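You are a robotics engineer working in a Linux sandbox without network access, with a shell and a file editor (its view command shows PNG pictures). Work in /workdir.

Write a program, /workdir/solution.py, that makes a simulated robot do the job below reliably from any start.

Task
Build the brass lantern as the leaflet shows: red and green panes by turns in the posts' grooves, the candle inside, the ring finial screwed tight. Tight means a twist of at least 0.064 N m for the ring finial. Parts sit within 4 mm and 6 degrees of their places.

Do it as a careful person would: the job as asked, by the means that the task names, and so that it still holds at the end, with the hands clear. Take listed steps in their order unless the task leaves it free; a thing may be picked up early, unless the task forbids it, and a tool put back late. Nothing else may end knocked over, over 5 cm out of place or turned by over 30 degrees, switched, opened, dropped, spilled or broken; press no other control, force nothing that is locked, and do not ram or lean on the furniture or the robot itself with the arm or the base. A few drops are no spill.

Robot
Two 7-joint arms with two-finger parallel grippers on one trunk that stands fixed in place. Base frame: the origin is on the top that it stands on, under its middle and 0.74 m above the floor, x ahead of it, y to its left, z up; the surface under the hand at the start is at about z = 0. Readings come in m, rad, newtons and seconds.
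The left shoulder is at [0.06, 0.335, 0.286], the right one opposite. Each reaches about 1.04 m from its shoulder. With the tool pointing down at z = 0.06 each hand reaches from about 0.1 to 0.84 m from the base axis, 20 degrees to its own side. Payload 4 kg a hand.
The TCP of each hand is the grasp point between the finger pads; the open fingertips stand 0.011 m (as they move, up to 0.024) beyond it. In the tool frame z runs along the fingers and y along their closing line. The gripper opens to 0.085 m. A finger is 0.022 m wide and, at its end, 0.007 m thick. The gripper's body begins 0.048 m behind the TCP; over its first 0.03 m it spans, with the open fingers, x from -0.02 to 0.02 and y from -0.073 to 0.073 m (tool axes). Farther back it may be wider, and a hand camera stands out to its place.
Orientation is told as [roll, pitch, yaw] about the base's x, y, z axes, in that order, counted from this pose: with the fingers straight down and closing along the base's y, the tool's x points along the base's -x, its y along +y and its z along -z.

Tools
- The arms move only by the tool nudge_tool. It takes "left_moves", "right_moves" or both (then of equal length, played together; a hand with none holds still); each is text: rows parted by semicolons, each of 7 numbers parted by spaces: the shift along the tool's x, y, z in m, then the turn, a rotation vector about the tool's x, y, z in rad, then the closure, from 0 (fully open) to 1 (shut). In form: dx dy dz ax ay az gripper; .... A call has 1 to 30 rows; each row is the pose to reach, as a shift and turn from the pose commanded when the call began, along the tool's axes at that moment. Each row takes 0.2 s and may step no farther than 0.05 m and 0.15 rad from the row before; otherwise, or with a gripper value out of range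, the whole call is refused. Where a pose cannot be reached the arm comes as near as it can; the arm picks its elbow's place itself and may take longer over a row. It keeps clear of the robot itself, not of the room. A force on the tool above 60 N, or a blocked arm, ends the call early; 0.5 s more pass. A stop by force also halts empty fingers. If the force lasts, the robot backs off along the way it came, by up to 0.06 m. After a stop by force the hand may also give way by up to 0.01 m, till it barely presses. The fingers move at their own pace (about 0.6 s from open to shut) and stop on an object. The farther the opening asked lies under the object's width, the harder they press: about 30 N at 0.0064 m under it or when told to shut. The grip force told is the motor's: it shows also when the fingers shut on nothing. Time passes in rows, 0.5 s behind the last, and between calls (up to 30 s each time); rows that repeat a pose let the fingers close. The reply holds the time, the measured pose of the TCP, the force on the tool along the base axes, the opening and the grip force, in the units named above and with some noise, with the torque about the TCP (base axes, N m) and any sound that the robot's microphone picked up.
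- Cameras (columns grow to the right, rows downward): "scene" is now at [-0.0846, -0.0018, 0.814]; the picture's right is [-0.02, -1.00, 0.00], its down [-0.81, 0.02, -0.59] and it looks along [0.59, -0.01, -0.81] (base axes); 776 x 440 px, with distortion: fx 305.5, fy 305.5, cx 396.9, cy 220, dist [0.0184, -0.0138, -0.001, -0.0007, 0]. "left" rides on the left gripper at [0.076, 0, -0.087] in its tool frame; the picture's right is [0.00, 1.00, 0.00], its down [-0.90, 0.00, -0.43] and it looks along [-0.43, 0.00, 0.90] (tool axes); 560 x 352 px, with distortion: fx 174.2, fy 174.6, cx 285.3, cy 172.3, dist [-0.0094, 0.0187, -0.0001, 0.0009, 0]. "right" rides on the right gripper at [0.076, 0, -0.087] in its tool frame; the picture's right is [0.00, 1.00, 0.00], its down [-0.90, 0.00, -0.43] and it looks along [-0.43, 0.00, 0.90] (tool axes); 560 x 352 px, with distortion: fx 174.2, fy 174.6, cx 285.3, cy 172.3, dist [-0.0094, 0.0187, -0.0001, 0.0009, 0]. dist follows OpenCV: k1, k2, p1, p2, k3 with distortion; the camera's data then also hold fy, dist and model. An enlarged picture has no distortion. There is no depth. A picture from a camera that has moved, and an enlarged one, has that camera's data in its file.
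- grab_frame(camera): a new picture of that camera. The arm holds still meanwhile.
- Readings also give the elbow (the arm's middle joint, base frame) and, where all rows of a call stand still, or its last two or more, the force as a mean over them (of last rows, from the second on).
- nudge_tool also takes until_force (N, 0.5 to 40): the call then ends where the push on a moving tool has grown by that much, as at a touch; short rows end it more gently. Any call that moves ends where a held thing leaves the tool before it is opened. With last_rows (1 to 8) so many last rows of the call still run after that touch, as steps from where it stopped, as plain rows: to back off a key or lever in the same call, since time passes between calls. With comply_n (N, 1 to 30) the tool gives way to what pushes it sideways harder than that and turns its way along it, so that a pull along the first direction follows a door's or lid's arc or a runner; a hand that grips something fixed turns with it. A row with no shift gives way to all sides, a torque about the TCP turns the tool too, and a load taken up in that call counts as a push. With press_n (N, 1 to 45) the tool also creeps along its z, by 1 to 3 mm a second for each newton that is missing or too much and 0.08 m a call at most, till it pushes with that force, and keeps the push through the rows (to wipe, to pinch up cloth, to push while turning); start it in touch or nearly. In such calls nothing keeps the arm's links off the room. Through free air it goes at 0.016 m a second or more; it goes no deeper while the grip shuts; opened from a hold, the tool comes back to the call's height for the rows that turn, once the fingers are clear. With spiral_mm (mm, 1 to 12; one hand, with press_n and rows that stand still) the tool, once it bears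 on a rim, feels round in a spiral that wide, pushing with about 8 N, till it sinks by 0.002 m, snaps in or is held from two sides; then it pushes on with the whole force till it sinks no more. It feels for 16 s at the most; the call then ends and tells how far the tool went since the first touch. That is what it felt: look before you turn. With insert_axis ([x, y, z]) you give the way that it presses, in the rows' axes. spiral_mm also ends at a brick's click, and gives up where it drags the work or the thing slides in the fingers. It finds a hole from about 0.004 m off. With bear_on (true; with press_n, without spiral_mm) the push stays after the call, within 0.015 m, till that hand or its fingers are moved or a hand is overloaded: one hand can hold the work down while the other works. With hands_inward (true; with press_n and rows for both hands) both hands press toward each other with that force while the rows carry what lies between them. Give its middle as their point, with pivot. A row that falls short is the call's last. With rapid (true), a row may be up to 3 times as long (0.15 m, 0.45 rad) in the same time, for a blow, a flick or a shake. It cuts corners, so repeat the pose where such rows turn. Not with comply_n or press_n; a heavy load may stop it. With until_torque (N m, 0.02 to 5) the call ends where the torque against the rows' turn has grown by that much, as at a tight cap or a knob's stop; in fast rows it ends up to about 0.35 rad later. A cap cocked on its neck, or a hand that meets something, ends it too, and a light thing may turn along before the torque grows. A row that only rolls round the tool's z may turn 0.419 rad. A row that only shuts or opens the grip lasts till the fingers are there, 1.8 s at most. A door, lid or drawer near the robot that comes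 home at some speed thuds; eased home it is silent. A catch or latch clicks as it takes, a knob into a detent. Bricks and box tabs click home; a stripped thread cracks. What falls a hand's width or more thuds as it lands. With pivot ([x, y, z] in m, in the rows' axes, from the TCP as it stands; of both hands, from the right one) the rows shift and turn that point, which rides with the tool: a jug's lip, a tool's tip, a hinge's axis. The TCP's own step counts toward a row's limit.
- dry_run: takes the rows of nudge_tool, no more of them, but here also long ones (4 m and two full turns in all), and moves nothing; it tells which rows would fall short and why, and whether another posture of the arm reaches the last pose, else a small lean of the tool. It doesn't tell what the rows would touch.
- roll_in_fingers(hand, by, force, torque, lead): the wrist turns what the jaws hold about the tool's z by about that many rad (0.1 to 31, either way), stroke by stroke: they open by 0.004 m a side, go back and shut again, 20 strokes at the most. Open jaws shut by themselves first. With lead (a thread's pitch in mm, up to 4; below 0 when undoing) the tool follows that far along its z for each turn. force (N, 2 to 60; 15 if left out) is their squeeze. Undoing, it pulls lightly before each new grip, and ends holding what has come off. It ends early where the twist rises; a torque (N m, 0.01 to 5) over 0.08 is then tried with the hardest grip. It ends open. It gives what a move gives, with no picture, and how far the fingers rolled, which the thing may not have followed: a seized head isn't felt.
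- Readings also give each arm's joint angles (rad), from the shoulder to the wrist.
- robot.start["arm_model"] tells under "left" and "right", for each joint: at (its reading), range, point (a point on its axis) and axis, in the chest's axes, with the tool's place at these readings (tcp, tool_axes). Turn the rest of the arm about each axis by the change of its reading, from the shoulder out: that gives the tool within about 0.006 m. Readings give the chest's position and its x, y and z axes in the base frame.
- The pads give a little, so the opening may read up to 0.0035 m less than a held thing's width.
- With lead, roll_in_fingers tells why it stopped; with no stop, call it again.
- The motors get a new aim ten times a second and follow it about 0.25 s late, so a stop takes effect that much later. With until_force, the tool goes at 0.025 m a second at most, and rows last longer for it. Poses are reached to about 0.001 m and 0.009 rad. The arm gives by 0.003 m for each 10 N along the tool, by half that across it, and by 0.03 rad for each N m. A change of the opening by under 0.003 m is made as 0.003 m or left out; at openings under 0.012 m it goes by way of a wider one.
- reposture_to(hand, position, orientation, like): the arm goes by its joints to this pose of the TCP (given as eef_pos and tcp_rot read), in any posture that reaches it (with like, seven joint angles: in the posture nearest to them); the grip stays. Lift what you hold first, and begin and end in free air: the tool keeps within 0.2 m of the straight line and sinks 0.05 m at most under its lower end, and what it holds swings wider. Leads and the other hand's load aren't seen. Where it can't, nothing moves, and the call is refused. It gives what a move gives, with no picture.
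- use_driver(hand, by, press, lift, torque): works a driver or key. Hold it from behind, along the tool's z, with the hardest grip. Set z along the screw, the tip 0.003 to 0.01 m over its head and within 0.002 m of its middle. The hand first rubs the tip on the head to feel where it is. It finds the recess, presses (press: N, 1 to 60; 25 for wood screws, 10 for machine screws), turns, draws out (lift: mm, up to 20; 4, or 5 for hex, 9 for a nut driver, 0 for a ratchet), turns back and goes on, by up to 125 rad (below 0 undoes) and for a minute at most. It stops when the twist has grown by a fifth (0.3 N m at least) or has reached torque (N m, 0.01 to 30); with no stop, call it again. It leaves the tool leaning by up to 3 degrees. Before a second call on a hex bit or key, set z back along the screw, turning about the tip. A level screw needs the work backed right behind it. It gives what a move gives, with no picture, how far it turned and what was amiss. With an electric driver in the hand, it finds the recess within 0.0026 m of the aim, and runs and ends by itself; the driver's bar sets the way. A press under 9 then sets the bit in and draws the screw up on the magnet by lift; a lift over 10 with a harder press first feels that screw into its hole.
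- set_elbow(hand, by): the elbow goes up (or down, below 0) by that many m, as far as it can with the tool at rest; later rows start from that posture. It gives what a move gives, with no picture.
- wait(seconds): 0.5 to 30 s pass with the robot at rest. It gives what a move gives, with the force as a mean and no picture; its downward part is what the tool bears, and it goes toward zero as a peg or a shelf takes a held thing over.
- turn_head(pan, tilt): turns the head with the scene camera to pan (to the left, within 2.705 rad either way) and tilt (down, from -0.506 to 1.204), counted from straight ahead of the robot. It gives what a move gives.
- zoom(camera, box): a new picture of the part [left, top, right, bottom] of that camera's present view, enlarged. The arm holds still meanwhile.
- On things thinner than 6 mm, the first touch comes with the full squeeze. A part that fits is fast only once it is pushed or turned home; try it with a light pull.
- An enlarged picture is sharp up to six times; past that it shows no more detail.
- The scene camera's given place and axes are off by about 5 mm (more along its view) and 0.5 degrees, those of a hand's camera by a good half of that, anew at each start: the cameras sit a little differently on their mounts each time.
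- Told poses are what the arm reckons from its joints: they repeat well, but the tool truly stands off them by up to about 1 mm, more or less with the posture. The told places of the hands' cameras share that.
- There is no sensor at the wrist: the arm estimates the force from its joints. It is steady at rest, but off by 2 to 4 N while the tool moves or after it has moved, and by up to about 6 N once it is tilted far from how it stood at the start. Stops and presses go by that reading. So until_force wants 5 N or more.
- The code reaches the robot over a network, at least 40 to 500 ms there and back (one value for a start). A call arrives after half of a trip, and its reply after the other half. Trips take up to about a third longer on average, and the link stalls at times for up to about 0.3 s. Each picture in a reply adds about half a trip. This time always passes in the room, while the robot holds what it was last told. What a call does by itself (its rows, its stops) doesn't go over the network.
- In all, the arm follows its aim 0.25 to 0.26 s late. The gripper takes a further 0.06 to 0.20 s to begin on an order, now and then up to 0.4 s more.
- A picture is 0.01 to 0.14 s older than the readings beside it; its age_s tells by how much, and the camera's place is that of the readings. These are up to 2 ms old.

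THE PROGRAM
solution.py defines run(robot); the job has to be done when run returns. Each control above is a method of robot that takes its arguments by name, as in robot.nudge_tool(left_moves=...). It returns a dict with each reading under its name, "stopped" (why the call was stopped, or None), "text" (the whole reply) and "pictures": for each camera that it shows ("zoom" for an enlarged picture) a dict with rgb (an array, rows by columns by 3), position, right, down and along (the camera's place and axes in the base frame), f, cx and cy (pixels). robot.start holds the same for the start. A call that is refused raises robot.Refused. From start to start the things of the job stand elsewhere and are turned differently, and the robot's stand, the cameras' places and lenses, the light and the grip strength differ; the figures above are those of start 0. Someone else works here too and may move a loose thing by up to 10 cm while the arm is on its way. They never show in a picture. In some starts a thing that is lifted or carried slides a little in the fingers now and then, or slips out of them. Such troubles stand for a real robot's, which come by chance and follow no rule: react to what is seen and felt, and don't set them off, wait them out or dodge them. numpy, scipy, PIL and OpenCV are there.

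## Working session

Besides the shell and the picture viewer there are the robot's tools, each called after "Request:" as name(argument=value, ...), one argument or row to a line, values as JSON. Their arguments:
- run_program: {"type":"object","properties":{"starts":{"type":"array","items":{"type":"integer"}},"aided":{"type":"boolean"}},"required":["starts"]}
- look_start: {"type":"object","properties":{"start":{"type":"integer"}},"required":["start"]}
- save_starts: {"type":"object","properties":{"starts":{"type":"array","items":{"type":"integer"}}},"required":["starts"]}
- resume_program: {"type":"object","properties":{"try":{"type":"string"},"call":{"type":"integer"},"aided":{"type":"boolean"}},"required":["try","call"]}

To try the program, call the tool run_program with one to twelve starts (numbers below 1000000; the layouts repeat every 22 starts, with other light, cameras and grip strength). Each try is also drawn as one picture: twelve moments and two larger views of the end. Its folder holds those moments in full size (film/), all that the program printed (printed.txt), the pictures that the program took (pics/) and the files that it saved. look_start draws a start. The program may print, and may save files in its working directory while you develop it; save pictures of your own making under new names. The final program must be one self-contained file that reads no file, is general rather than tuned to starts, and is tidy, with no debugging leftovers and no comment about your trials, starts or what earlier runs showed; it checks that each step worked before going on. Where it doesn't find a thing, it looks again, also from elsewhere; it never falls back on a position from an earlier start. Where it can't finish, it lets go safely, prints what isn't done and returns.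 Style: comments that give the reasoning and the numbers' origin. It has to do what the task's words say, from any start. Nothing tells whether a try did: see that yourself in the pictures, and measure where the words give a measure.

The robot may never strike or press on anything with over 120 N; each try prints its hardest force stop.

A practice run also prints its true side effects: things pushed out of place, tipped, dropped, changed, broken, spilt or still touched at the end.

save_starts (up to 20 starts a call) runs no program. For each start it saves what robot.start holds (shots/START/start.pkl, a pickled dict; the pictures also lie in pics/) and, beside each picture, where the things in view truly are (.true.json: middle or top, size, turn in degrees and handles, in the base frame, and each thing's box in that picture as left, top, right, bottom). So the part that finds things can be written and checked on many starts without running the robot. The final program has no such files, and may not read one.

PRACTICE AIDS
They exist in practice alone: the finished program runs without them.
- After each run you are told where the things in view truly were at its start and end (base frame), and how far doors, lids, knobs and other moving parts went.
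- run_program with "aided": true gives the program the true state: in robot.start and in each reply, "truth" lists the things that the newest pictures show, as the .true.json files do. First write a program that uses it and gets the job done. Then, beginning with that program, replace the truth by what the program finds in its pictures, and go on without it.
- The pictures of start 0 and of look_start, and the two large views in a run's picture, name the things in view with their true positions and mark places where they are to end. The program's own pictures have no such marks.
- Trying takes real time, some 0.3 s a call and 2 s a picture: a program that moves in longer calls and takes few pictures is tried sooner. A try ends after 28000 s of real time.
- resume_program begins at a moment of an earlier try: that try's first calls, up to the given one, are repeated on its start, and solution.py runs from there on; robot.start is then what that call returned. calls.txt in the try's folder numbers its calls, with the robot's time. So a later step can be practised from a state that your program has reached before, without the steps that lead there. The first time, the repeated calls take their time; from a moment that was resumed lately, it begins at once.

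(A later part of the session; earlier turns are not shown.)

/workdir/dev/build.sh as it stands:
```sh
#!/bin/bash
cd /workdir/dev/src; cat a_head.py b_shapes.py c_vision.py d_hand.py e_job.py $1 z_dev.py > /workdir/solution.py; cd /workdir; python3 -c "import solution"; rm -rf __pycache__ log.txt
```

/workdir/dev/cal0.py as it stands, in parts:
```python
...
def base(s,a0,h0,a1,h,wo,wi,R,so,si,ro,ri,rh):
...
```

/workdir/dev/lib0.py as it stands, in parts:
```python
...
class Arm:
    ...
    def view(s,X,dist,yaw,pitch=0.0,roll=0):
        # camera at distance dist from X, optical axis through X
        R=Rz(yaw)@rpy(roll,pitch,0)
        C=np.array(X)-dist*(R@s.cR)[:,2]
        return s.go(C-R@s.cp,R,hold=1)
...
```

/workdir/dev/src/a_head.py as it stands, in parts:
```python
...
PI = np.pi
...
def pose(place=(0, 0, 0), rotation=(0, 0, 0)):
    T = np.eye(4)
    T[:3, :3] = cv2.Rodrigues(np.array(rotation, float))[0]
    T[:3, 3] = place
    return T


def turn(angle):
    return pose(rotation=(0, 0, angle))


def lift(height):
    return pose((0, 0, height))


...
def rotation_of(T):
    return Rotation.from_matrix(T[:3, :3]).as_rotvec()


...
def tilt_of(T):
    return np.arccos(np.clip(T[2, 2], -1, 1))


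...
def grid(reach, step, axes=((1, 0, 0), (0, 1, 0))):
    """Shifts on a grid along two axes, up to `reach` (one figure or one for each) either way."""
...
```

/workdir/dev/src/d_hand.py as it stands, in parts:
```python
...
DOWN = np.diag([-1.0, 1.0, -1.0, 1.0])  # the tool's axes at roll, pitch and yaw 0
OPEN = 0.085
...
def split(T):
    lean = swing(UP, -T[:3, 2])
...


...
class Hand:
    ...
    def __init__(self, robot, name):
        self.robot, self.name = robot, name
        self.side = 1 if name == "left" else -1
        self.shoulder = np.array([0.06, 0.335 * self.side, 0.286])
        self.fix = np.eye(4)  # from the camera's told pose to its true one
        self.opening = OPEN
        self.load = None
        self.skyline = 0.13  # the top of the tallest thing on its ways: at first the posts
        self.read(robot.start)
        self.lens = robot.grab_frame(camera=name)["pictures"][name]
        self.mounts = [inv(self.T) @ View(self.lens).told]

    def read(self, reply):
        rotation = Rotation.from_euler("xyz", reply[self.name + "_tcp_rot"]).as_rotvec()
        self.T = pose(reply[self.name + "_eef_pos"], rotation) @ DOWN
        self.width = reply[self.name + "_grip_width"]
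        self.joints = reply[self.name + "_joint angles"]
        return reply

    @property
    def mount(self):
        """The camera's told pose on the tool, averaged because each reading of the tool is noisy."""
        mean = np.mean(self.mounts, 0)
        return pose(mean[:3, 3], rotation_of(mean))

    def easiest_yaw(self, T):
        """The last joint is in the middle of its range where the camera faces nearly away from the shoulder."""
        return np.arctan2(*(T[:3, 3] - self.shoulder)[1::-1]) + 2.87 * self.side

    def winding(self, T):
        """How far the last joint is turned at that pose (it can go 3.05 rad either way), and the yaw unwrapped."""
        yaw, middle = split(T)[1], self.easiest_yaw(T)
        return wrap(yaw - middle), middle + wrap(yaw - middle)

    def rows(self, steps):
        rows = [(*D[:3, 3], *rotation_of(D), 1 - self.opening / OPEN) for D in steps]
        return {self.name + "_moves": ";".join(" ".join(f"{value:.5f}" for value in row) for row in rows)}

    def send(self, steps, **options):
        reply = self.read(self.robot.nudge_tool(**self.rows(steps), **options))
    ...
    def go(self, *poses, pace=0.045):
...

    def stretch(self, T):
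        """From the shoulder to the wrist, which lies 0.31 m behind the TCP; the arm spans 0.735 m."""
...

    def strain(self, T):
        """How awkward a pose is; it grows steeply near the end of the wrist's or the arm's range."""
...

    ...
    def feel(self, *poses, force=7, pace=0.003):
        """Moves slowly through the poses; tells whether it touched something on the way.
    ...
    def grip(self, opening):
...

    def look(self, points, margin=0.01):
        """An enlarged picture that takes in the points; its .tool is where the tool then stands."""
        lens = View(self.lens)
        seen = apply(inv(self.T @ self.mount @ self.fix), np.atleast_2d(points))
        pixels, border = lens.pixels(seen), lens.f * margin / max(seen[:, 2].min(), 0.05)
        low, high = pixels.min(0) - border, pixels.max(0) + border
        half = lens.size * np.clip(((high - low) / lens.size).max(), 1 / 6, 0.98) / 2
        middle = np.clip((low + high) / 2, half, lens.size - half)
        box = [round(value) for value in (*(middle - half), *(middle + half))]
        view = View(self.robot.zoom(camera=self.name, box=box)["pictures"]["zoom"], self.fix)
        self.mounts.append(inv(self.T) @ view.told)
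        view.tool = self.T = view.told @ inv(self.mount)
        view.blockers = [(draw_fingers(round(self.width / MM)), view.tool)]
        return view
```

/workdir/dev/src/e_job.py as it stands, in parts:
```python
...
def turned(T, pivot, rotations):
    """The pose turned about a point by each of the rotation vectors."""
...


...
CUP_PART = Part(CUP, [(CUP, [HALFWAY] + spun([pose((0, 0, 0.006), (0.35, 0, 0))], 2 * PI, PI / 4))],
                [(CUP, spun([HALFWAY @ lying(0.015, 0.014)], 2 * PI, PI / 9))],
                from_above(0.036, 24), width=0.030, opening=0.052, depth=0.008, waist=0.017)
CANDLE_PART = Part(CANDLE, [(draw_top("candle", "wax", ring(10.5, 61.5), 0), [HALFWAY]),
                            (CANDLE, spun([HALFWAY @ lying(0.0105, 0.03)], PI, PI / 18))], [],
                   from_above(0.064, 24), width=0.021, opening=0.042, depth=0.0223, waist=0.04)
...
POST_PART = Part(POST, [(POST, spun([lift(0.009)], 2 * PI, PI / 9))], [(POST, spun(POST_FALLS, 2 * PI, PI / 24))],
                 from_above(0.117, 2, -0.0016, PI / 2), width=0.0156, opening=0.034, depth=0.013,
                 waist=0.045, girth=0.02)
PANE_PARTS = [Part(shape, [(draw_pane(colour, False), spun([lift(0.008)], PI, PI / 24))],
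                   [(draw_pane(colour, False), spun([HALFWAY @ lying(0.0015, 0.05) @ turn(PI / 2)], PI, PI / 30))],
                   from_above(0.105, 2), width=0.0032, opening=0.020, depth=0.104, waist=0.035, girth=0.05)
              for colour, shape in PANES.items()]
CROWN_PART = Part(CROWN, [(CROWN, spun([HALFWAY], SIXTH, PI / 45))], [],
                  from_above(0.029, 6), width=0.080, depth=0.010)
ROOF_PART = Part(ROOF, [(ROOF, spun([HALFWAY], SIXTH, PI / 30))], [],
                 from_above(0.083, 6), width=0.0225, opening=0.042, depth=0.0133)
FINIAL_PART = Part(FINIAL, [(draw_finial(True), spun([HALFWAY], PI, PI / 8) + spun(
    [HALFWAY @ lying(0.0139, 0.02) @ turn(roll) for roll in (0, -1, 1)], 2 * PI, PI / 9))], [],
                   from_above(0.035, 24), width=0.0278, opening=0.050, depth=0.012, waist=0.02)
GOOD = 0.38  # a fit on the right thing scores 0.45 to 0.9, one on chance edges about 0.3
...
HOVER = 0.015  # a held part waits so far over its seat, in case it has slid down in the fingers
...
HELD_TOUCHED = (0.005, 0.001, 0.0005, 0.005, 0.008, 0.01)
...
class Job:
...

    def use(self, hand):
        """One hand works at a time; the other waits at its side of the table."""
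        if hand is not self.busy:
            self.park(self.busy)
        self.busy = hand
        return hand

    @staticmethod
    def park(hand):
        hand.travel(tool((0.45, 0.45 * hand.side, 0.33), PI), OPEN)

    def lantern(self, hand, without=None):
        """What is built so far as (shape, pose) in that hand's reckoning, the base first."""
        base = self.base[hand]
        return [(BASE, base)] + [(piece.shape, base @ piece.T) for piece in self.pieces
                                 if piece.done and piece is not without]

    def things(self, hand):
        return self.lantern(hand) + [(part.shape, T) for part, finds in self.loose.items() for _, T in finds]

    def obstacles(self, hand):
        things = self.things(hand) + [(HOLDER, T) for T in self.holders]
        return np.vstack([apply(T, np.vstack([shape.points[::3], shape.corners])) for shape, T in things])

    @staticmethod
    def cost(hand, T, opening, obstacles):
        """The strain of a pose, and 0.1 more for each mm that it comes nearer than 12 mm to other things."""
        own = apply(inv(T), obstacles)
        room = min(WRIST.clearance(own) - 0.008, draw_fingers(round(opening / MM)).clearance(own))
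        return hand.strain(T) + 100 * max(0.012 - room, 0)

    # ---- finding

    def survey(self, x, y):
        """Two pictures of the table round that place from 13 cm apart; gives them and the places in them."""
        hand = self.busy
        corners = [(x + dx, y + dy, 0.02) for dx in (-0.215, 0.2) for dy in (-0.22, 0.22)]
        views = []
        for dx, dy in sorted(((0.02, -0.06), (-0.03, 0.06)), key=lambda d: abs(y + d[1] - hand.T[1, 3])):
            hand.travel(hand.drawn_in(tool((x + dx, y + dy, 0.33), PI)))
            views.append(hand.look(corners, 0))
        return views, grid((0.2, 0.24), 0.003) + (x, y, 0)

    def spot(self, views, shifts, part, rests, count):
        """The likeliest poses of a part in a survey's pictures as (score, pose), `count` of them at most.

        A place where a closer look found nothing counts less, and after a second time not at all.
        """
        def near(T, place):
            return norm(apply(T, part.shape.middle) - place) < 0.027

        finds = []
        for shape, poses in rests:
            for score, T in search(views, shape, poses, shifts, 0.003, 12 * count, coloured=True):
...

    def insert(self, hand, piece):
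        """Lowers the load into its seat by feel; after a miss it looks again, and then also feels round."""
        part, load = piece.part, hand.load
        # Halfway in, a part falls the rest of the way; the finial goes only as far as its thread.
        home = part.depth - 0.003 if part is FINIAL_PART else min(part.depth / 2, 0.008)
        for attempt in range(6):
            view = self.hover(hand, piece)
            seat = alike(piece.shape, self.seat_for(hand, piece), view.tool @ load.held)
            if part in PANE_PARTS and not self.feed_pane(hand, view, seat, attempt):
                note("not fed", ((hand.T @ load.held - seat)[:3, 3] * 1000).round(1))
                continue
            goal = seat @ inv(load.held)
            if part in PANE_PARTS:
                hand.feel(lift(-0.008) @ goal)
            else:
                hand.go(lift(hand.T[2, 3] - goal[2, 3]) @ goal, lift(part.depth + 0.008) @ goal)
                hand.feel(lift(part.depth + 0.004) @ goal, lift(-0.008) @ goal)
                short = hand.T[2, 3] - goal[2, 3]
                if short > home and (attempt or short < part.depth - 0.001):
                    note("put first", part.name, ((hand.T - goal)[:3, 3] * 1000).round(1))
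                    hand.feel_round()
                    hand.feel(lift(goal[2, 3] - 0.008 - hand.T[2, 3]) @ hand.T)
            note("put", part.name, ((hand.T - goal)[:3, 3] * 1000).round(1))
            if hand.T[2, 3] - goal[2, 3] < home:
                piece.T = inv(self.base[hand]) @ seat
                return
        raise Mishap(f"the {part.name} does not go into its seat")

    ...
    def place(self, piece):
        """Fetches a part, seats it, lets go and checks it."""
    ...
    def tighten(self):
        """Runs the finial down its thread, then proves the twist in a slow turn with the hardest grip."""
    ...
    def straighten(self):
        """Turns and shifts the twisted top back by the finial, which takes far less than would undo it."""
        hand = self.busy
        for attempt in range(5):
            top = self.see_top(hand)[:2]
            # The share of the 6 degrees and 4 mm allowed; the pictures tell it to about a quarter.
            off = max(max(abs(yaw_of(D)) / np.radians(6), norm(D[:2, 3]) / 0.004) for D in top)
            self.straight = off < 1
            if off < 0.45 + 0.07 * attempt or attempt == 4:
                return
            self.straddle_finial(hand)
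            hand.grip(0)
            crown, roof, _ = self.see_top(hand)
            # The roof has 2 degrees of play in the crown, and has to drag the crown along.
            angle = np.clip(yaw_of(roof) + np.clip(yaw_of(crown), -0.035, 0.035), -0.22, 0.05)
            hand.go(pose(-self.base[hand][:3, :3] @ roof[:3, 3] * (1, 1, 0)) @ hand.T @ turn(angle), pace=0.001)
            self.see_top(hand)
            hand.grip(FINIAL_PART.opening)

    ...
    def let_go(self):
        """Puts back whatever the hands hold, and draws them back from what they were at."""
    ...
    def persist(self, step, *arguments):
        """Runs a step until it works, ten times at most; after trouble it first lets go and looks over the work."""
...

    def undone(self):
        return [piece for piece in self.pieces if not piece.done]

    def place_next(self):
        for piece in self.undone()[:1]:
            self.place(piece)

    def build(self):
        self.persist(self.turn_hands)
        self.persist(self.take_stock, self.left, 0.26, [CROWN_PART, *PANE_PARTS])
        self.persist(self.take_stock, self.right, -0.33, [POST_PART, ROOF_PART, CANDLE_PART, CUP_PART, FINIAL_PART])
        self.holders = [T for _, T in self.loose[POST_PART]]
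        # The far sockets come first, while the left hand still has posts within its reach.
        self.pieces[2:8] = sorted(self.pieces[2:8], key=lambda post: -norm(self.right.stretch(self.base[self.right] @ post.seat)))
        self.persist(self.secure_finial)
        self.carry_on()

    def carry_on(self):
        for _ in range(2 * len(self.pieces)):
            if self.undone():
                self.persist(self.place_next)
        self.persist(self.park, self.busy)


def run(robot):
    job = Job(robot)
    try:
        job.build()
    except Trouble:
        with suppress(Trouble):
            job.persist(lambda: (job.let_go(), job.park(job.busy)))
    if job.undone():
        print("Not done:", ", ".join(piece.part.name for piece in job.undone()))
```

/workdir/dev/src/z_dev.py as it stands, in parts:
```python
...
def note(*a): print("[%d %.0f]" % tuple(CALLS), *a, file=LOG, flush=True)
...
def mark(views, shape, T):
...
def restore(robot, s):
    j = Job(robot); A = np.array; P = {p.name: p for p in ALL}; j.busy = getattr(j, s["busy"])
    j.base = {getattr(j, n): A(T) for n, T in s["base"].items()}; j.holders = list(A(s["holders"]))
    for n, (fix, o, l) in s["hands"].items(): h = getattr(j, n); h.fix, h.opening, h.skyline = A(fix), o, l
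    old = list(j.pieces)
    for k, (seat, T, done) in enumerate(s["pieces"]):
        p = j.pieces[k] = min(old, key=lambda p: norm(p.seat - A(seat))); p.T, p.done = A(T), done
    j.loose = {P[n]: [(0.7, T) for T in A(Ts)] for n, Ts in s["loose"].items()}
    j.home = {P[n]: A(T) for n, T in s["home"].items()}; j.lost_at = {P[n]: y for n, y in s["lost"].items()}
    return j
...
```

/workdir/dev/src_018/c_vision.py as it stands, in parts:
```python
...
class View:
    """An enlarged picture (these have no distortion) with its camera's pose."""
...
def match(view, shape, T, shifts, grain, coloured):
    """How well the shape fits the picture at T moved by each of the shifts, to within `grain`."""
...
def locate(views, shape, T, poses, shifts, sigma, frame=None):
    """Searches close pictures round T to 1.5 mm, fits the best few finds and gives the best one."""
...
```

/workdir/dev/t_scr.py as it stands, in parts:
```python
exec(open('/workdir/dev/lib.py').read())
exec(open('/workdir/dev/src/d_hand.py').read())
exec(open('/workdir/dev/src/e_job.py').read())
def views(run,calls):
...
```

```bash
cd /workdir && cat > /tmp/g4.py <<'E'
exec(open('/workdir/dev/t_scr.py').read().split("if __name__")[0])
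import re
run=sys.argv[1]
R={}
for l in open(f'runs/{run}/log.txt'):
    m=re.match(r'\[(\d+) \d+\]\s+\. \w+ (\w) \[([^\]]+)\]',l)
    if m: R[int(m[1])]=(np.array(m[3].split(),float),'stopped' in l)
for p in pickle.load(open(f'runs/{run}/shots.pkl','rb')):
    if p['call']-1 in R:
        r,st=R[p['call']-1]; print(p['call'],(p['tool'][:3,:3].T@(p['tool'][:3,3]-r)*1000).round(1),'S' if st else '', end=' | ')
E
python3 /tmp/g4.py 024_start6; echo; echo; python3 /tmp/g4.py 018_start6
```

```text
5 [ 0.6  1.1 -0. ]  | 10 [-0.2  0.2  0.2]  | 18 [ 0.1  0.1 -0.3] S | 21 [ 0.3  0.1 -0.5] S | 24 [-0.2  0.2 -0.2] S | 30 [-0.2  0.2  0.1]  | 32 [0.9 1.  0.5]  | 37 [-0.4 -1.7  0.5]  | 41 [ 0.2 -1.7 -0.5] S | 46 [-0.1 -1.7 -0.2] S | 51 [ 0.1 -1.6 -0.2] S | 57 [-0.4 -1.2  0.1]  | 59 [0.8 1.3 0.2]  | 64 [1.6 1.3 0.1]  | 68 [1.2 1.4 0.2] S | 71 [ 0.9  1.3 -0. ] S | 83 [1.1 1.1 0.4]  | 85 [0.3 1.  0.3]  | 90 [-0.8 -0.1  0.1]  | 100 [-0.2  0.3 -0.2] S | 103 [-0.3  0.3 -0.1] S | 109 [-0.5 -0.   0.2]  | 

8 [-1.6 -0.5 -0.1]  | 10 [-1.1 -0.4  0.1]  | 12 [-0.8  0.1 -0. ]  | 14 [-0.8 -0.  -0.1]  | 16 [ 1.1 -1.  -0.2]  | 18 [-0.5 -0.1 -0.3]  | 20 [-0.   1.5  0.1]  | 22 [2.  1.3 0.2]  | 24 [-0.7 -0.4  0.2]  | 26 [-1.1 -0.5 -0.3]  | 29 [1.5 0.7 0. ]  | 31 [0.3 0.1 0. ]  | 33 [ 0.5 -0.8  0.2]  | 35 [ 0.8  0.8 -0.2]  | 37 [-0.4  1.1 -0.6]  | 39 [-1.6  0.1 -0. ]  | 41 [0.9 0.4 0. ]  | 43 [ 1.1  0.  -0.1]  | 45 [ 0.5  1.2 -0.2]  | 47 [0.2 0.9 0. ]  | 58 [ 0.7  0.4 -0.1]  | 60 [0.2 0.  0.3]  | 63 [ 0.9  0.2 -0.1]  | 65 [0.2 0.7 0.1]  | 70 [-0.1  0.3  0. ]  | 75 [-0.   0.7 -0. ]  | 77 [0.7 0.2 0.2]  | 79 [ 0.4  0.3 -0. ]  | 84 [0.3 0.8 0.1]  | 89 [ 0.3  0.8 -0.2]  | 92 [0.5 1.9 0.3]  | 97 [-0.4  1.9 -0.2]  | 102 [-0.1  1.4 -0.2]  | 104 [ 0.2  1.5 -0.1]  | 109 [-1.  -0.3  0.1]  | 114 [-0.7 -0.4 -0.1]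  | 117 [-1.1  0.8  0. ]  | 122 [-0.2  0.7  0.2]  | 127 [0.  0.6 0.1]  | 129 [-0.1 -2.1  0.1]  | 134 [0.  0.8 0. ]  | 139 [-0.1  0.7 -0.1]  | 141 [-1.5  0.5  0.2]  | 146 [ 0.7 -0.5  0. ]  | 151 [ 0.7 -0.4  0.2]  | 153 [-0.3 -1.8  0.2]  | 159 [-1.5  0.7  0.1]  | 164 [-1.6  0.3 -0.1]  | 167 [ 0.3  1.3 -0.1]  | 172 [-0.6  0.6  0.4]  | 176 [-0.4  1.   0.1]  | 180 [-0.3  0.4  0. ]  | 185 [-0.4  0.4 -0.1]  | 187 [ 0.2  1.2 -0.3]  | 192 [-0.5 -1.1  0.1]  | 196 [ 0.  -1.1 -0.2]  | 201 [-0.4 -1.2 -0.2]  | 203 [ 0.5  1.5 -0.1]  | 208 [ 0.6  1.2 -0.4]  | 212 [0.8 1.3 0.3]  | 216 [1.2 1.2 0. ]  | 224 [-0.8 -1.1  0.2]  | 226 [-0.5 -1.2  0.6]  | 228 [0.4 1.3 0. ]  | 233 [-0.   0.3 -0.5]  | 238 [-0.5  0.6 -0.2]  | 240 [0.5 1.2 0.1]  | 247 [-0.5 -0.9  0.1]  | 249 [-0.6 -1.1 -0.3]  | 251 [0.6 1.2 0.3]  | 256 [-0.5 -1.4 -0.1]  | 260 [-0.1 -1.4  0.2]  | 265 [-0.4 -1.4 -0.2]  | 267 [0.5 1.2 0.1]  | 272 [0.9 0.9 0.1]  | 276 [0.7 1.5 0.1]  | 280 [1.3 1.5 0.3]  | 285 [ 0.8  1.3 -0.2]  | 287 [-0.7 -0.2  0.2]  | 289 [-0.4 -0.6  0.1]  | 294 [-0.6 -0.   0. ]  | 299 [-0.1 -0.2  0.1]  | 302 [ 0.3  0.4 -0.3]  | 304 [ 0.2  0.4 -0.2]  | 309 [ 0.6  0.4 -0.2]  | 314 [ 0.3  0.2 -0.4]  | 316 [ 0.8 -0.3  0.1]  | 318 [ 0.5 -0.1  0.5]  | 320 [0.4 0.  0.1]  | 323 [-0.4  0.4  0.1]  | 325 [-0.2  0.4  0.1]  | 337 [ 0.4  0.4 -0.2]  | 339 [-0.3  0.4  0. ]  | 341 [ 0.5  0.4 -0.4]  | 343 [ 0.2  0.2 -0.2]  | 348 [-0.1  0.8  0.1]  | 352 [ 0.   0.7 -0.3]  | 354 [ 0.1  0.5 -0. ]  | 356 [-0.1  0.3  0.2]  | 358 [0.4 0.3 0. ]  | 361 [0.  0.6 0.3]  | 
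```

```bash
cd /workdir && sed -n 1,40p dev/src/c_vision.py; cat > /tmp/g5.py <<'E'
exec(open('/workdir/dev/t_scr.py').read().split("if __name__")[0])
import re
for run in sys.argv[1:]:
    R={}
    for l in open(f'runs/{run}/log.txt'):
        m=re.match(r'\[(\d+) \d+\]\s+\. \w+ (\w) \[([^\]]+)\]',l)
        if m: R[int(m[1])]=(np.array(m[3].split(),float),m[2])
    S=pickle.load(open(f'runs/{run}/shots.pkl','rb'))
    for h in 'lr':
        A=[];b=[]
        for p in S:
            if p['call']-1 in R and R[p['call']-1][1]==h==p['hand'][0]:
                Rc=np.column_stack([p['right'],p['down'],p['along']]); A.append(np.hstack([Rc,np.eye(3)])); b.append(p['position']-R[p['call']-1][0])
        if len(A)<5: continue
        A=np.vstack(A); b=np.concatenate(b)
        x=np.linalg.lstsq(A[:,:5],b,rcond=None)[0]; r=(b-A[:,:5]@x).reshape(-1,3)
        x0=np.linalg.lstsq(A[:,:3],b,rcond=None)[0]; r0=(b-A[:,:3]@x0).reshape(-1,3)
        print(run,h,len(r),'m',(x[:3]*1000).round(1),'c',(x[3:]*1000).round(1),'rms',(r.std(0)*1000).round(2),'max',(abs(r).max(0)*1000).round(1),' without c',(x0*1000).round(1),(r0.std(0)*1000).round(2))
E
python3 /tmp/g5.py 018_start6 018_start3 018_start1 018_start17 024_start6; grep calibrated runs/018_start*/log.txt | cut -c1-200
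```

```text
# ------------------------------------------------------------------------------------ seeing

class View:
    """An enlarged picture (these have no distortion) with its camera's pose."""

    BINS = 8  # directions of edges that the search tells apart

    def __init__(self, picture, fix=np.eye(4)):
        self.rgb, self.f = picture["rgb"], picture["f"]
        self.centre = np.array([picture["cx"], picture["cy"]])
        self.size = np.array(self.rgb.shape[1::-1])
        axes = np.array([picture["right"], picture["down"], picture["along"]]).T
        self.told = pose(picture["position"], Rotation.from_matrix(axes).as_rotvec())
        self.T = self.told @ fix
        self.blockers = []  # (shape, pose) of what may stand before the thing looked for
        self.cache = {}

    def pixels(self, points):
        """Where points in the camera's frame show."""
        return self.centre + self.f * points[..., :2] / np.maximum(points[..., 2:], 1e-3)

    def project(self, points):
        return self.pixels(apply(inv(self.T), points))

    def shows(self, pixels):
        return ((pixels > 3) & (pixels < self.size - 4)).all(-1)

    def sample(self, image, pixels):
        u, v = np.moveaxis(np.clip(pixels + 0.5, 0, self.size - 1).astype(int), -1, 0)
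        return image[v, u] * self.shows(pixels)

    def gradients(self, blur):
        """Of each colour, relative to the brightness there, so that shade does not matter.

        Differences of hue count double: they part brass from wood, and shadows have none.
        """
        if blur not in self.cache:
            image = self.rgb.astype(np.float32)
            light = cv2.GaussianBlur(image.mean(2), (0, 0), 3 * blur)[..., None] + 40
018_start6 l 50 m [   0.2  -31.  -112.4] c [-1.6  0.6] rms [0.22 0.18 0.22] max [0.6 0.4 0.6]  without c [   0.7  -30.  -111.9] [0.48 0.77 0.22]
018_start6 r 51 m [   0.1  -31.1 -112. ] c [ 1.3 -0.5] rms [0.23 0.19 0.21] max [0.8 0.6 0.6]  without c [   0.9  -31.8 -112.3] [0.52 0.54 0.21]
018_start3 l 41 m [   0.2  -31.  -112.2] c [ 0.2 -1.5] rms [0.32 0.28 0.28] max [1.  0.8 0.8]  without c [   0.8  -31.7 -112.6] [0.77 0.41 0.28]
018_start3 r 53 m [   0.1  -31.3 -111.9] c [-0.4  1.2] rms [0.23 0.22 0.22] max [0.8 0.5 0.7]  without c [  -0.6  -31.5 -112. ] [0.48 0.51 0.22]
018_start1 l 44 m [   0.1  -30.9 -112.3] c [ 1.6 -0.2] rms [0.27 0.32 0.35] max [0.9 0.8 1.2]  without c [  -0.4  -31.8 -112.8] [0.55 0.7  0.36]
018_start1 r 53 m [  -0.   -31.1 -111.8] c [-1.5  0.3] rms [0.33 0.36 0.36] max [1.  1.  0.9]  without c [  -0.7  -30.6 -111.6] [0.54 0.66 0.36]
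018_start17 l 37 m [   0.   -31.1 -112.3] c [ 1.5 -0.1] rms [0.23 0.27 0.36] max [0.5 0.9 1. ]  without c [  -0.5  -31.9 -112.6] [0.44 0.71 0.36]
018_start17 r 63 m [   0.1  -31.2 -111.9] c [-1.5 -0. ] rms [0.33 0.28 0.26] max [1.  1.  0.8]  without c [  -0.4  -30.4 -111.6] [0.57 0.65 0.25]
024_start6 l 22 m [   0.   -31.2 -112.5] c [-1.8  0.6] rms [0.15 0.21 0.18] max [0.3 0.4 0.4]  without c [   0.9  -30.1 -112.1] [0.38 0.9  0.27]
runs/018_start1/log.txt:[22 44] calibrated left 0.67 [  4.6  -1.6  -0.    0.2  -0.2 -19.2  -2.2  -3.   -1.6   3.4   2.9   0.9] [545.9 -47.3  -0. ] y26.9 t0.0
runs/018_start1/log.txt:[39 78] calibrated right 0.58 [-2.6  1.9  0.   0.  -0.3  1.3 -2.3 -1.4  3.7 10.3 -1.4 -2.9] [542.6 -46.7  -0. ] y27.0 t0.0
runs/018_start17/log.txt:[22 42] calibrated left 0.68 [ -1.8   3.1   0.   -0.   -0.2 -36.4  -0.3   0.7   5.4   0.9  -2.6   2.1] [491.2 -95.9   0. ] y-2.1 t0.0
runs/018_start17/log.txt:[39 75] calibrated right 0.61 [-1.7 -0.   0.   0.2 -0.3 -0.9 -0.7 -0.2  2.7 -3.7  3.8 -0.7] [489.5 -95.8  -0. ] y-2.1 t0.0
runs/018_start3/log.txt:[22 42] calibrated left 0.66 [-1.8  0.   0.  -0.1 -0.2 34.  -0.1  0.2  1.1 -3.   3.2 -6.6] [452.2  -3.    0. ] y2.0 t0.0
runs/018_start3/log.txt:[39 73] calibrated right 0.64 [ 0.3  2.8 -0.  -0.1 -0.2  0.6 -1.2 -2.9 -1.3  6.2  9.2 -1.9] [452.3  -0.2  -0. ] y2.0 t0.0
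runs/018_start6/log.txt:[22 44] calibrated left 0.66 [ 6.4 -1.3 -0.  -0.  -0.3  5.4  0.4 -1.9 -5.   1.5 -0.4  4.8] [574.5  72.   -0. ] y12.3 t0.0
runs/018_start6/log.txt:[39 75] calibrated right 0.54 [ 2.4 -1.4 -0.  -0.1 -0.1  2.3 -0.9 -0.4 -1.9  7.6  7.5  0.3] [577.2  71.2   0. ] y12.4 t0.0
```

```bash
cd /workdir && python3 - <<'E'
s=open('dev/src/d_hand.py').read()
a=s.index("        self.fix = np.eye(4)"); b=s.index("    def easiest_yaw")
s=s[:a]+'''        self.fix = np.eye(4)     # from the camera's told pose to its true one
        self.mount = np.eye(4)   # the camera's told pose on the tool
        self.offset = np.eye(4)  # from the tool's readings to the frame in which the camera's place is told
        self.pairs = []          # (the tool's reading, the camera's told pose) at each picture
        self.opening = OPEN
        self.load = None
        self.skyline = 0.13      # the top of the tallest thing on its ways: at first the posts
        self.read(robot.start)
        self.lens = View(robot.grab_frame(camera=name)["pictures"][name])
        self.relate(self.lens)

    def read(self, reply):
        rotation = Rotation.from_euler("xyz", reply[self.name + "_tcp_rot"]).as_rotvec()
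        self.reading = pose(reply[self.name + "_eef_pos"], rotation) @ DOWN
        self.T = self.offset @ self.reading
        self.width = reply[self.name + "_grip_width"]
        self.joints = reply[self.name + "_joint angles"]
        return reply

    def relate(self, view):
        """Notes where the tool stands at a picture.

        The camera's told place differs from the tool's reading by its mount, which turns with the
        tool, and by a level offset of about 1.5 mm, which does not. Least squares over all pictures
        tell the two apart; a weak pull to zero keeps the offset there until the tool has turned.
        """
        self.pairs.append((self.reading, view.told))
        factors = [np.hstack([told[:3, :3], np.eye(3, 2)]) for _, told in self.pairs] + [0.1 * np.eye(2, 5, 3)]
        gaps = [(told - reading)[:3, 3] for reading, told in self.pairs] + [np.zeros(2)]
        x = np.linalg.lstsq(np.vstack(factors), np.concatenate(gaps), rcond=None)[0]
        rotation = rotation_of(np.mean([inv(reading) @ told for reading, told in self.pairs], 0))
        self.mount, self.offset = pose(rotation=rotation) @ pose(x[:3]), pose((*x[3:], 0))
        view.tool = self.T = view.told @ inv(self.mount)

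'''+s[b:]
s=s.replace('''        lens = View(self.lens)
        seen =''','''        lens = self.lens
        seen =''')
s=s.replace('''        self.mounts.append(inv(self.T) @ view.told)
        view.tool = self.T = view.told @ inv(self.mount)
        view.blockers''','''        self.relate(view)
        view.blockers''')
open('dev/src/d_hand.py','w').write(s)

s=open('dev/src/e_job.py').read()
a=s.index("    @staticmethod\n    def feed_pane"); b=s.index("    def insert(self")
s=s[:a]+'''    @staticmethod
    def feed_pane(hand, view, seat):
        """Gets a pane's foot into the two grooves; tells whether it is in.

        The grooves leave it only 0.8 mm either way along its width, but the posts lean aside at a
        touch. So it is tilted by 12 degrees, which makes one corner 10 mm lower than the other.
        That corner goes in 2 mm short of its post and then nudges the post away, which makes
        room for the other corner.
        """
        load = hand.load

        def foot(along, height, tilt=0.0, across=0.0):
            """The tool's pose for the pane's foot at that place, counted from between the posts' tops."""
            return seat @ pose((along * side, across, load.part.depth + height), (0, tilt * side, 0)) @ inv(load.held)

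        strains = {}
        for side in (1, -1):
            strains[side] = hand.strain(foot(0, 0.012, 0.21))
        side = min(strains, key=strains.get)
        # Seen edge on, a slide down in the fingers looks like one along them; a touch on a post tells which.
        if not hand.feel(foot(-0.012, HOVER - 0.002), foot(-0.012, -0.012), pace=0.002):
            return False
        sunk = seat[2, 3] + load.part.depth - (hand.T @ load.held)[2, 3]
        T, pads = lift(sunk) @ view.tool @ load.held, view.tool @ lift(0.014)
        score, U = locate([view], load.part.shape, T, [T], grid((0.012, 0), 0.001, pads[:3, [0, 2]].T), HELD_TOUCHED, pads)
        load.held = inv(view.tool) @ (U if score > GOOD else T)
        note("touched", round(sunk * 1000, 1), round(score, 2), (load.held[:3, 3] * 1000).round(1))
        mark([view], load.part.shape, U)
        # Across, a groove's mouth leaves 1.6 mm either way, and the arm strays by about 0.8.
        for across in (0, 0.0008, -0.0008):
            hand.go(lift(max(foot(0, 0.012)[2, 3] - hand.T[2, 3], 0)) @ hand.T, foot(-0.002, 0.011, 0.21, across), pace=0.015)
            # The turns of this way make the force reading jump by over 7 N.
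            if not hand.feel(foot(-0.002, 0.008, 0.21, across), foot(-0.002, -0.0005, 0.21, across),
                             foot(0.0035, -0.0005, 0.21, across), foot(0.0035, -0.007, 0, across), foot(0, -0.013), force=10):
                return True
            note("miss", across, ((inv(seat) @ hand.T @ load.held)[:3, 3] * 1000).round(1), np.degrees(tilt_of(hand.T @ load.held)).round(1))
        return False

'''+s[b:]
s=s.replace("not self.feed_pane(hand, view, seat, attempt):","not self.feed_pane(hand, view, seat):")
s=s.replace("for attempt in range(6):\n            view = self.hover","for attempt in range(5):\n            view = self.hover")
a=s.index("    def undone(self):")
s=s[:a]+'''    def undone(self):
        return [piece for piece in self.pieces if not piece.done]

    def place_next(self):
        for piece in self.undone()[:1]:
            self.place(piece)

    def finish(self):
        if not self.undone() and not self.tight:
            self.tighten()
        if not self.undone():
            self.straighten()

    def leave(self):
        self.let_go()
        self.park(self.busy)

    def build(self):
        self.persist(self.turn_hands)
        self.persist(self.take_stock, self.left, 0.26, [CROWN_PART, *PANE_PARTS])
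        self.persist(self.take_stock, self.right, -0.33, [POST_PART, ROOF_PART, CANDLE_PART, CUP_PART, FINIAL_PART])
        self.holders = [T for _, T in self.loose[POST_PART]]
        # The far sockets come first, while the left hand still has posts within its reach.
        self.pieces[2:8] = sorted(self.pieces[2:8], key=lambda post: -norm(self.right.stretch(self.base[self.right] @ post.seat)))
        self.persist(self.secure_finial)
        self.carry_on()

    def carry_on(self):
        # Looking over the work after a mishap may show that an earlier piece has to be done again.
        for _ in range(2 * len(self.pieces)):
            self.persist(self.place_next if self.undone() else self.finish)
            if self.tight and not self.undone():
                return


def run(robot):
    job = Job(robot)
    with suppress(Trouble):
        job.build()
    with suppress(Trouble):
        job.persist(job.leave)
    left = [f"the {piece.part.name} is not in its place" for piece in job.undone()]
    left += ["the finial is not tight"] * (not job.tight) + ["the top is not straight"] * (job.tight and not job.straight)
    print("Not done: " + "; ".join(left) + "." if left else "The lantern is built, and its finial is tight.")
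'''
open('dev/src/e_job.py','w').write(s)

s=open('dev/src/z_dev.py').read()
s=s.replace('''h.fix, h.opening, h.skyline = A(fix), o, l''','''h.fix, h.opening, h.skyline = A(fix), o, l
    for h in j.hands:
        r, t = h.pairs[0]; c = (t - r)[:3, 3] - t[:3, :3] @ (0.0001, -0.0311, -0.1121); c[2] = 0
        h.pairs.append((turn(PI) @ r, pose(c) @ turn(PI) @ pose(-c) @ t)); h.relate(h.lens)''')
open('dev/src/z_dev.py','w').write(s)
E
sed -n '/def let_go/,/def turn_hands/p' dev/src/e_job.py; dev/build.sh; python3 -c "import solution"
```

```text
    def let_go(self):
        """Puts back whatever the hands hold, and draws them back from what they were at."""
        for hand in sorted(self.hands, key=lambda hand: bool(hand.load)):
            if hand.load:
                self.use(hand)
                part, source, self.dropped = hand.load.part, hand.load.source, None
                self.set_down(hand, source, 0.035 if part.racked else 0.012)
                self.lost_at[part] = source[1, 3]
            elif hand is self.busy or abs(hand.T[1, 3]) < 0.35:
                hand.go(hand.drawn_in(hand.T @ lift(-0.04)) if hand.T[2, 3] > 0.25 else hand.T @ lift(-0.04))
                if hand is not self.busy:
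                    self.park(hand)

    def inspect(self):
        """After a mishap: is the base where it was, is all still in its seat, has the part fallen into its own?"""
        hand = self.busy
        pieces = [piece for piece in self.pieces if piece.done or piece is self.dropped]
        if hand.skyline > 0.14:
            pieces = [piece for piece in pieces if piece.seat[2, 3] > 0.1]  # the crown hides and holds the rest
        hand.travel(hand.drawn_in(tool(self.base[hand][:3, 3] + (-0.06, 0, hand.skyline + 0.1), PI)), OPEN)
        view = hand.look(apply(self.base[hand], np.vstack([BASE.corners, BASE.corners + hand.skyline * UP])))
        base_seen = (self.see(hand, view) or 0) > GOOD
        sure = [piece for piece in pieces if piece.done and (self.see(hand, view, piece) or 0) > 0.55]
        if not base_seen and not sure and hand.skyline < 0.14:
            self.follow_base()
        for piece in pieces:
            if piece not in sure:
                piece.done = self.is_seated(hand, piece)
        self.dropped = None

    def persist(self, step, *arguments):
        """Runs a step until it works, ten times at most; after trouble it first lets go and looks over the work."""
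        for attempt in range(10):
            try:
                if attempt:
                    self.let_go()
                if self.shaken and len(self.base) == 2:
                    self.inspect()
                self.shaken = False
                return step(*arguments)
            except (Trouble, self.robot.Refused) as trouble:
                print(f"Trouble: {trouble}.")
                note("TROUBLE", trouble)
                self.shaken |= isinstance(trouble, Mishap)
                if self.dropped:
                    self.lost_at[self.dropped.part] = self.busy.T[1, 3]
        raise Trouble("the same step failed ten times")

    def turn_hands(self):
```

```bash
cd /workdir && python3 - <<'E'
s=open('dev/src/e_job.py').read()
s=s.replace('''            elif hand is self.busy or abs(hand.T[1, 3]) < 0.35:
''','''            elif hand is self.busy or abs(hand.T[1, 3]) < 0.35:
                if hand.opening < hand.width - 0.002:
                    hand.grip(min(hand.width + 0.015, OPEN))
''')
open('dev/src/e_job.py','w').write(s)
E
dev/build.sh; python3 -c "import solution"; cp -r dev/src dev/src_025
```

```text
(no output)
```

Request:
run_program(
  starts=[48,56,57,47],
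)

```text
start 48: the program ran to its end; ended at 893 s after 344 calls; force stops 0; side effects: none; picture: runs/025_start48/film.png
truly, at the start (base frame, m): lantern base middle [0.502, 0.061, 0.013], turned -71.0 degrees; grooved post middle [0.451, -0.21, 0.067], turned 0.0 degrees; grooved post middle [0.45, -0.157, 0.067], turned 0.0 degrees; grooved post middle [0.45, -0.104, 0.067], turned 0.0 degrees; grooved post middle [0.507, -0.21, 0.067], turned 0.0 degrees; grooved post middle [0.506, -0.157, 0.067], turned 0.0 degrees; grooved post middle [0.506, -0.104, 0.067], turned 0.0 degrees; red pane middle [0.617, 0.24, 0.058], turned 90.0 degrees; green pane middle [0.547, 0.24, 0.058], turned 90.0 degrees; red pane middle [0.582, 0.24, 0.058], turned 90.0 degrees; green pane middle [0.477, 0.24, 0.058], turned 90.0 degrees; red pane middle [0.442, 0.24, 0.058], turned 90.0 degrees; green pane middle [0.512, 0.24, 0.058], turned 90.0 degrees; candle cup middle [0.679, -0.307, 0.014], turned 76.0 degrees; lantern candle middle [0.604, -0.221, 0.039], turned 37.0 degrees; lantern crown middle [0.57, 0.423, 0.022], turned 41.0 degrees
truly, at the end (base frame, m): lantern base middle [0.502, 0.061, 0.013], turned -71.0 degrees; grooved post middle [0.541, 0.106, 0.071], turned 49.0 degrees; grooved post middle [0.561, 0.049, 0.071], turned -12.0 degrees; grooved post middle [0.482, 0.118, 0.071], turned 109.0 degrees; grooved post middle [0.522, 0.004, 0.071], turned -72.0 degrees; grooved post middle [0.443, 0.072, 0.071], turned 168.0 degrees; grooved post middle [0.463, 0.016, 0.071], turned -131.0 degrees; red pane middle [0.542, 0.025, 0.076], turned 49.0 degrees; green pane middle [0.553, 0.078, 0.076], turned 109.0 degrees; red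 pane middle [0.452, 0.043, 0.076], turned 109.0 degrees; green pane middle [0.461, 0.095, 0.076], turned 49.0 degrees; red pane middle [0.512, 0.113, 0.076], turned 169.0 degrees; green pane middle [0.493, 0.008, 0.076], turned 169.0 degrees; candle cup middle [0.503, 0.061, 0.026], turned 95.0 degrees; lantern candle middle [0.503, 0.061, 0.049], turned 56.0 degrees; lantern crown middle [0.502, 0.061, 0.134], turned 48.0 degrees
Trouble: the crown slipped out of the left hand.
The lantern is built, and its finial is tight.

start 56: the program ran to its end; ended at 251 s after 136 calls; force stops 0; side effects: none; picture: runs/025_start56/film.png
truly, at the start (base frame, m): lantern base middle [0.483, 0.014, 0.013], turned -137.0 degrees; grooved post middle [0.401, -0.26, 0.067], turned 0.0 degrees; grooved post middle [0.401, -0.207, 0.067], turned 0.0 degrees; grooved post middle [0.4, -0.154, 0.067], turned 0.0 degrees; grooved post middle [0.457, -0.26, 0.067], turned 0.0 degrees; grooved post middle [0.457, -0.207, 0.067], turned 0.0 degrees; grooved post middle [0.456, -0.154, 0.067], turned 0.0 degrees; red pane middle [0.564, 0.191, 0.058], turned 92.0 degrees; green pane middle [0.494, 0.189, 0.058], turned 92.0 degrees; red pane middle [0.529, 0.19, 0.058], turned 92.0 degrees; green pane middle [0.424, 0.187, 0.058], turned 92.0 degrees; red pane middle [0.389, 0.186, 0.058], turned 92.0 degrees; green pane middle [0.459, 0.188, 0.058], turned 92.0 degrees; candle cup middle [0.574, -0.425, 0.014], turned -177.0 degrees; lantern candle middle [0.545, -0.28, 0.039], turned 90.0 degrees; lantern crown middle [0.469, 0.402, 0.022], turned -91.0 degrees
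truly, at the end (base frame, m): lantern base middle [0.483, 0.014, 0.013], turned -137.0 degrees; grooved post middle [0.401, -0.26, 0.067], turned 0.0 degrees; grooved post middle [0.401, -0.207, 0.067], turned 0.0 degrees; grooved post middle [0.4, -0.154, 0.067], turned 0.0 degrees; grooved post middle [0.457, -0.26, 0.067], turned 0.0 degrees; grooved post middle [0.457, -0.207, 0.067], turned 0.0 degrees; grooved post middle [0.456, -0.154, 0.067], turned 0.0 degrees; red pane middle [0.564, 0.191, 0.058], turned 92.0 degrees; green pane middle [0.494, 0.189, 0.058], turned 92.0 degrees; red pane middle [0.529, 0.19, 0.058], turned 92.0 degrees; green pane middle [0.424, 0.187, 0.058], turned 92.0 degrees; red pane middle [0.389, 0.186, 0.058], turned 92.0 degrees; green pane middle [0.459, 0.188, 0.058], turned 92.0 degrees; candle cup middle [0.574, -0.425, 0.014], turned -177.0 degrees; lantern candle middle [0.545, -0.28, 0.039], turned 90.0 degrees; lantern crown middle [0.469, 0.402, 0.022], turned -91.0 degrees
Trouble: the base is not where it was seen.
Trouble: the base is not where it was seen.
Trouble: the base is not where it was seen.
Trouble: the base is not where it was seen.
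Trouble: the base is not where it was seen.
Trouble: the base is not where it was seen.
Trouble: the base is not where it was seen.
Trouble: the base is not where it was seen.
Trouble: the base is not where it was seen.
Trouble: the base is not where it was seen.
Not done: the cup is not in its place; the candle is not in its place; the post is not in its place; the post is not in its place; the post is not in its place; the post is not in its place; the post is not in its place; the post is not in its place; the red pane is not in its place; the green pane is not in its place; the red pane is not in its place; the green pane is not in its place; the red pane is not in its place; the green pane is not in its place; the crown is not in its place; the roof is not in its place; the finial is not in its place; the finial is not tight.

start 57: the program ran to its end; ended at 184 s after 93 calls; force stops 0; side effects: none; picture: runs/025_start57/film.png
truly, at the start (base frame, m): lantern base middle [0.566, 0.012, 0.013], turned 147.0 degrees; grooved post middle [0.449, -0.274, 0.067], turned 0.0 degrees; grooved post middle [0.449, -0.221, 0.067], turned 0.0 degrees; grooved post middle [0.449, -0.168, 0.067], turned 0.0 degrees; grooved post middle [0.505, -0.274, 0.067], turned 0.0 degrees; grooved post middle [0.505, -0.221, 0.067], turned 0.0 degrees; grooved post middle [0.505, -0.168, 0.067], turned 0.0 degrees; red pane middle [0.62, 0.226, 0.058], turned 87.0 degrees; green pane middle [0.55, 0.229, 0.058], turned 87.0 degrees; red pane middle [0.585, 0.227, 0.058], turned 87.0 degrees; green pane middle [0.48, 0.233, 0.058], turned 87.0 degrees; red pane middle [0.445, 0.235, 0.058], turned 87.0 degrees; green pane middle [0.515, 0.231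, 0.058], turned 87.0 degrees; candle cup middle [0.549, -0.389, 0.022], turned -139.0 degrees; lantern candle middle [0.564, -0.289, 0.039], turned -31.0 degrees; lantern crown middle [0.495, 0.359, 0.022], turned -21.0 degrees
truly, at the end (base frame, m): lantern base middle [0.566, 0.012, 0.013], turned 147.0 degrees; grooved post middle [0.449, -0.274, 0.067], turned 0.0 degrees; grooved post middle [0.449, -0.221, 0.067], turned 0.0 degrees; grooved post middle [0.449, -0.168, 0.067], turned 0.0 degrees; grooved post middle [0.505, -0.274, 0.067], turned 0.0 degrees; grooved post middle [0.505, -0.221, 0.067], turned 0.0 degrees; grooved post middle [0.505, -0.168, 0.067], turned 0.0 degrees; red pane middle [0.62, 0.226, 0.058], turned 87.0 degrees; green pane middle [0.55, 0.229, 0.058], turned 87.0 degrees; red pane middle [0.585, 0.227, 0.058], turned 87.0 degrees; green pane middle [0.48, 0.233, 0.058], turned 87.0 degrees; red pane middle [0.445, 0.235, 0.058], turned 87.0 degrees; green pane middle [0.515, 0.231, 0.058], turned 87.0 degrees; candle cup middle [0.543, -0.391, 0.022], turned -143.0 degrees; lantern candle middle [0.564, -0.289, 0.039], turned -31.0 degrees; lantern crown middle [0.495, 0.359, 0.022], turned -21.0 degrees
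Trouble: the right hand cannot reach its aim.
Trouble: the right hand cannot reach its aim.
Trouble: the right hand cannot reach its aim.
Trouble: the right hand cannot reach its aim.
Trouble: the right hand cannot reach its aim.
Trouble: the right hand cannot reach its aim.
Trouble: the right hand cannot reach its aim.
Trouble: the right hand cannot reach its aim.
Trouble: the right hand cannot reach its aim.
Trouble: the right hand cannot reach its aim.
Trouble: the right hand cannot reach its aim.
Trouble: the right hand cannot reach its aim.
Trouble: the right hand cannot reach its aim.
Trouble: the right hand cannot reach its aim.
Trouble: the right hand cannot reach its aim.
Trouble: the right hand cannot reach its aim.
Trouble: the right hand cannot reach its aim.
Trouble: the right hand cannot reach its aim.
Trouble: the right hand cannot reach its aim.
Trouble: the right hand cannot reach its aim.
Not done: the cup is not in its place; the candle is not in its place; the post is not in its place; the post is not in its place; the post is not in its place; the post is not in its place; the post is not in its place; the post is not in its place; the red pane is not in its place; the green pane is not in its place; the red pane is not in its place; the green pane is not in its place; the red pane is not in its place; the green pane is not in its place; the crown is not in its place; the roof is not in its place; the finial is not in its place; the finial is not tight.

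start 47: the program ran to its end; ended at 903 s after 359 calls; force stops 0; side effects: none; picture: runs/025_start47/film.png
truly, at the start (base frame, m): lantern base middle [0.453, -0.001, 0.013], turned 2.0 degrees; grooved post middle [0.451, -0.26, 0.067], turned 0.0 degrees; grooved post middle [0.451, -0.207, 0.067], turned 0.0 degrees; grooved post middle [0.45, -0.154, 0.067], turned 0.0 degrees; grooved post middle [0.507, -0.26, 0.067], turned 0.0 degrees; grooved post middle [0.507, -0.207, 0.067], turned 0.0 degrees; grooved post middle [0.506, -0.154, 0.067], turned 0.0 degrees; red pane middle [0.62, 0.201, 0.058], turned 91.0 degrees; green pane middle [0.55, 0.201, 0.058], turned 91.0 degrees; red pane middle [0.585, 0.201, 0.058], turned 91.0 degrees; green pane middle [0.48, 0.2, 0.058], turned 91.0 degrees; red pane middle [0.445, 0.2, 0.058], turned 91.0 degrees; green pane middle [0.515, 0.2, 0.058], turned 91.0 degrees; candle cup middle [0.677, -0.401, 0.014], turned -135.0 degrees; lantern candle middle [0.626, -0.302, 0.039], turned -27.0 degrees; lantern crown middle [0.591, 0.383, 0.021], turned 43.0 degrees
truly, at the end (base frame, m): lantern base middle [0.453, -0.001, 0.013], turned 2.0 degrees; grooved post middle [0.481, 0.051, 0.071], turned 61.0 degrees; grooved post middle [0.512, 0.0, 0.071], turned 1.0 degrees; grooved post middle [0.421, 0.049, 0.071], turned 122.0 degrees; grooved post middle [0.484, -0.052, 0.071], turned -59.0 degrees; grooved post middle [0.393, -0.003, 0.071], turned -179.0 degrees; grooved post middle [0.424, -0.054, 0.071], turned -119.0 degrees; red pane middle [0.454, -0.054, 0.076], turned -178.0 degrees; green pane middle [0.5, -0.026, 0.076], turned 62.0 degrees; red pane middle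 [0.406, 0.024, 0.076], turned 61.0 degrees; green pane middle [0.451, 0.052, 0.076], turned -178.0 degrees; red pane middle [0.498, 0.027, 0.076], turned 121.0 degrees; green pane middle [0.407, -0.029, 0.076], turned 121.0 degrees; candle cup middle [0.453, -0.001, 0.026], turned -133.0 degrees; lantern candle middle [0.453, -0.001, 0.049], turned -27.0 degrees; lantern crown middle [0.453, -0.001, 0.134], turned 0.0 degrees
Trouble: the right hand cannot reach its aim.
The lantern is built, and its finial is tight.
```

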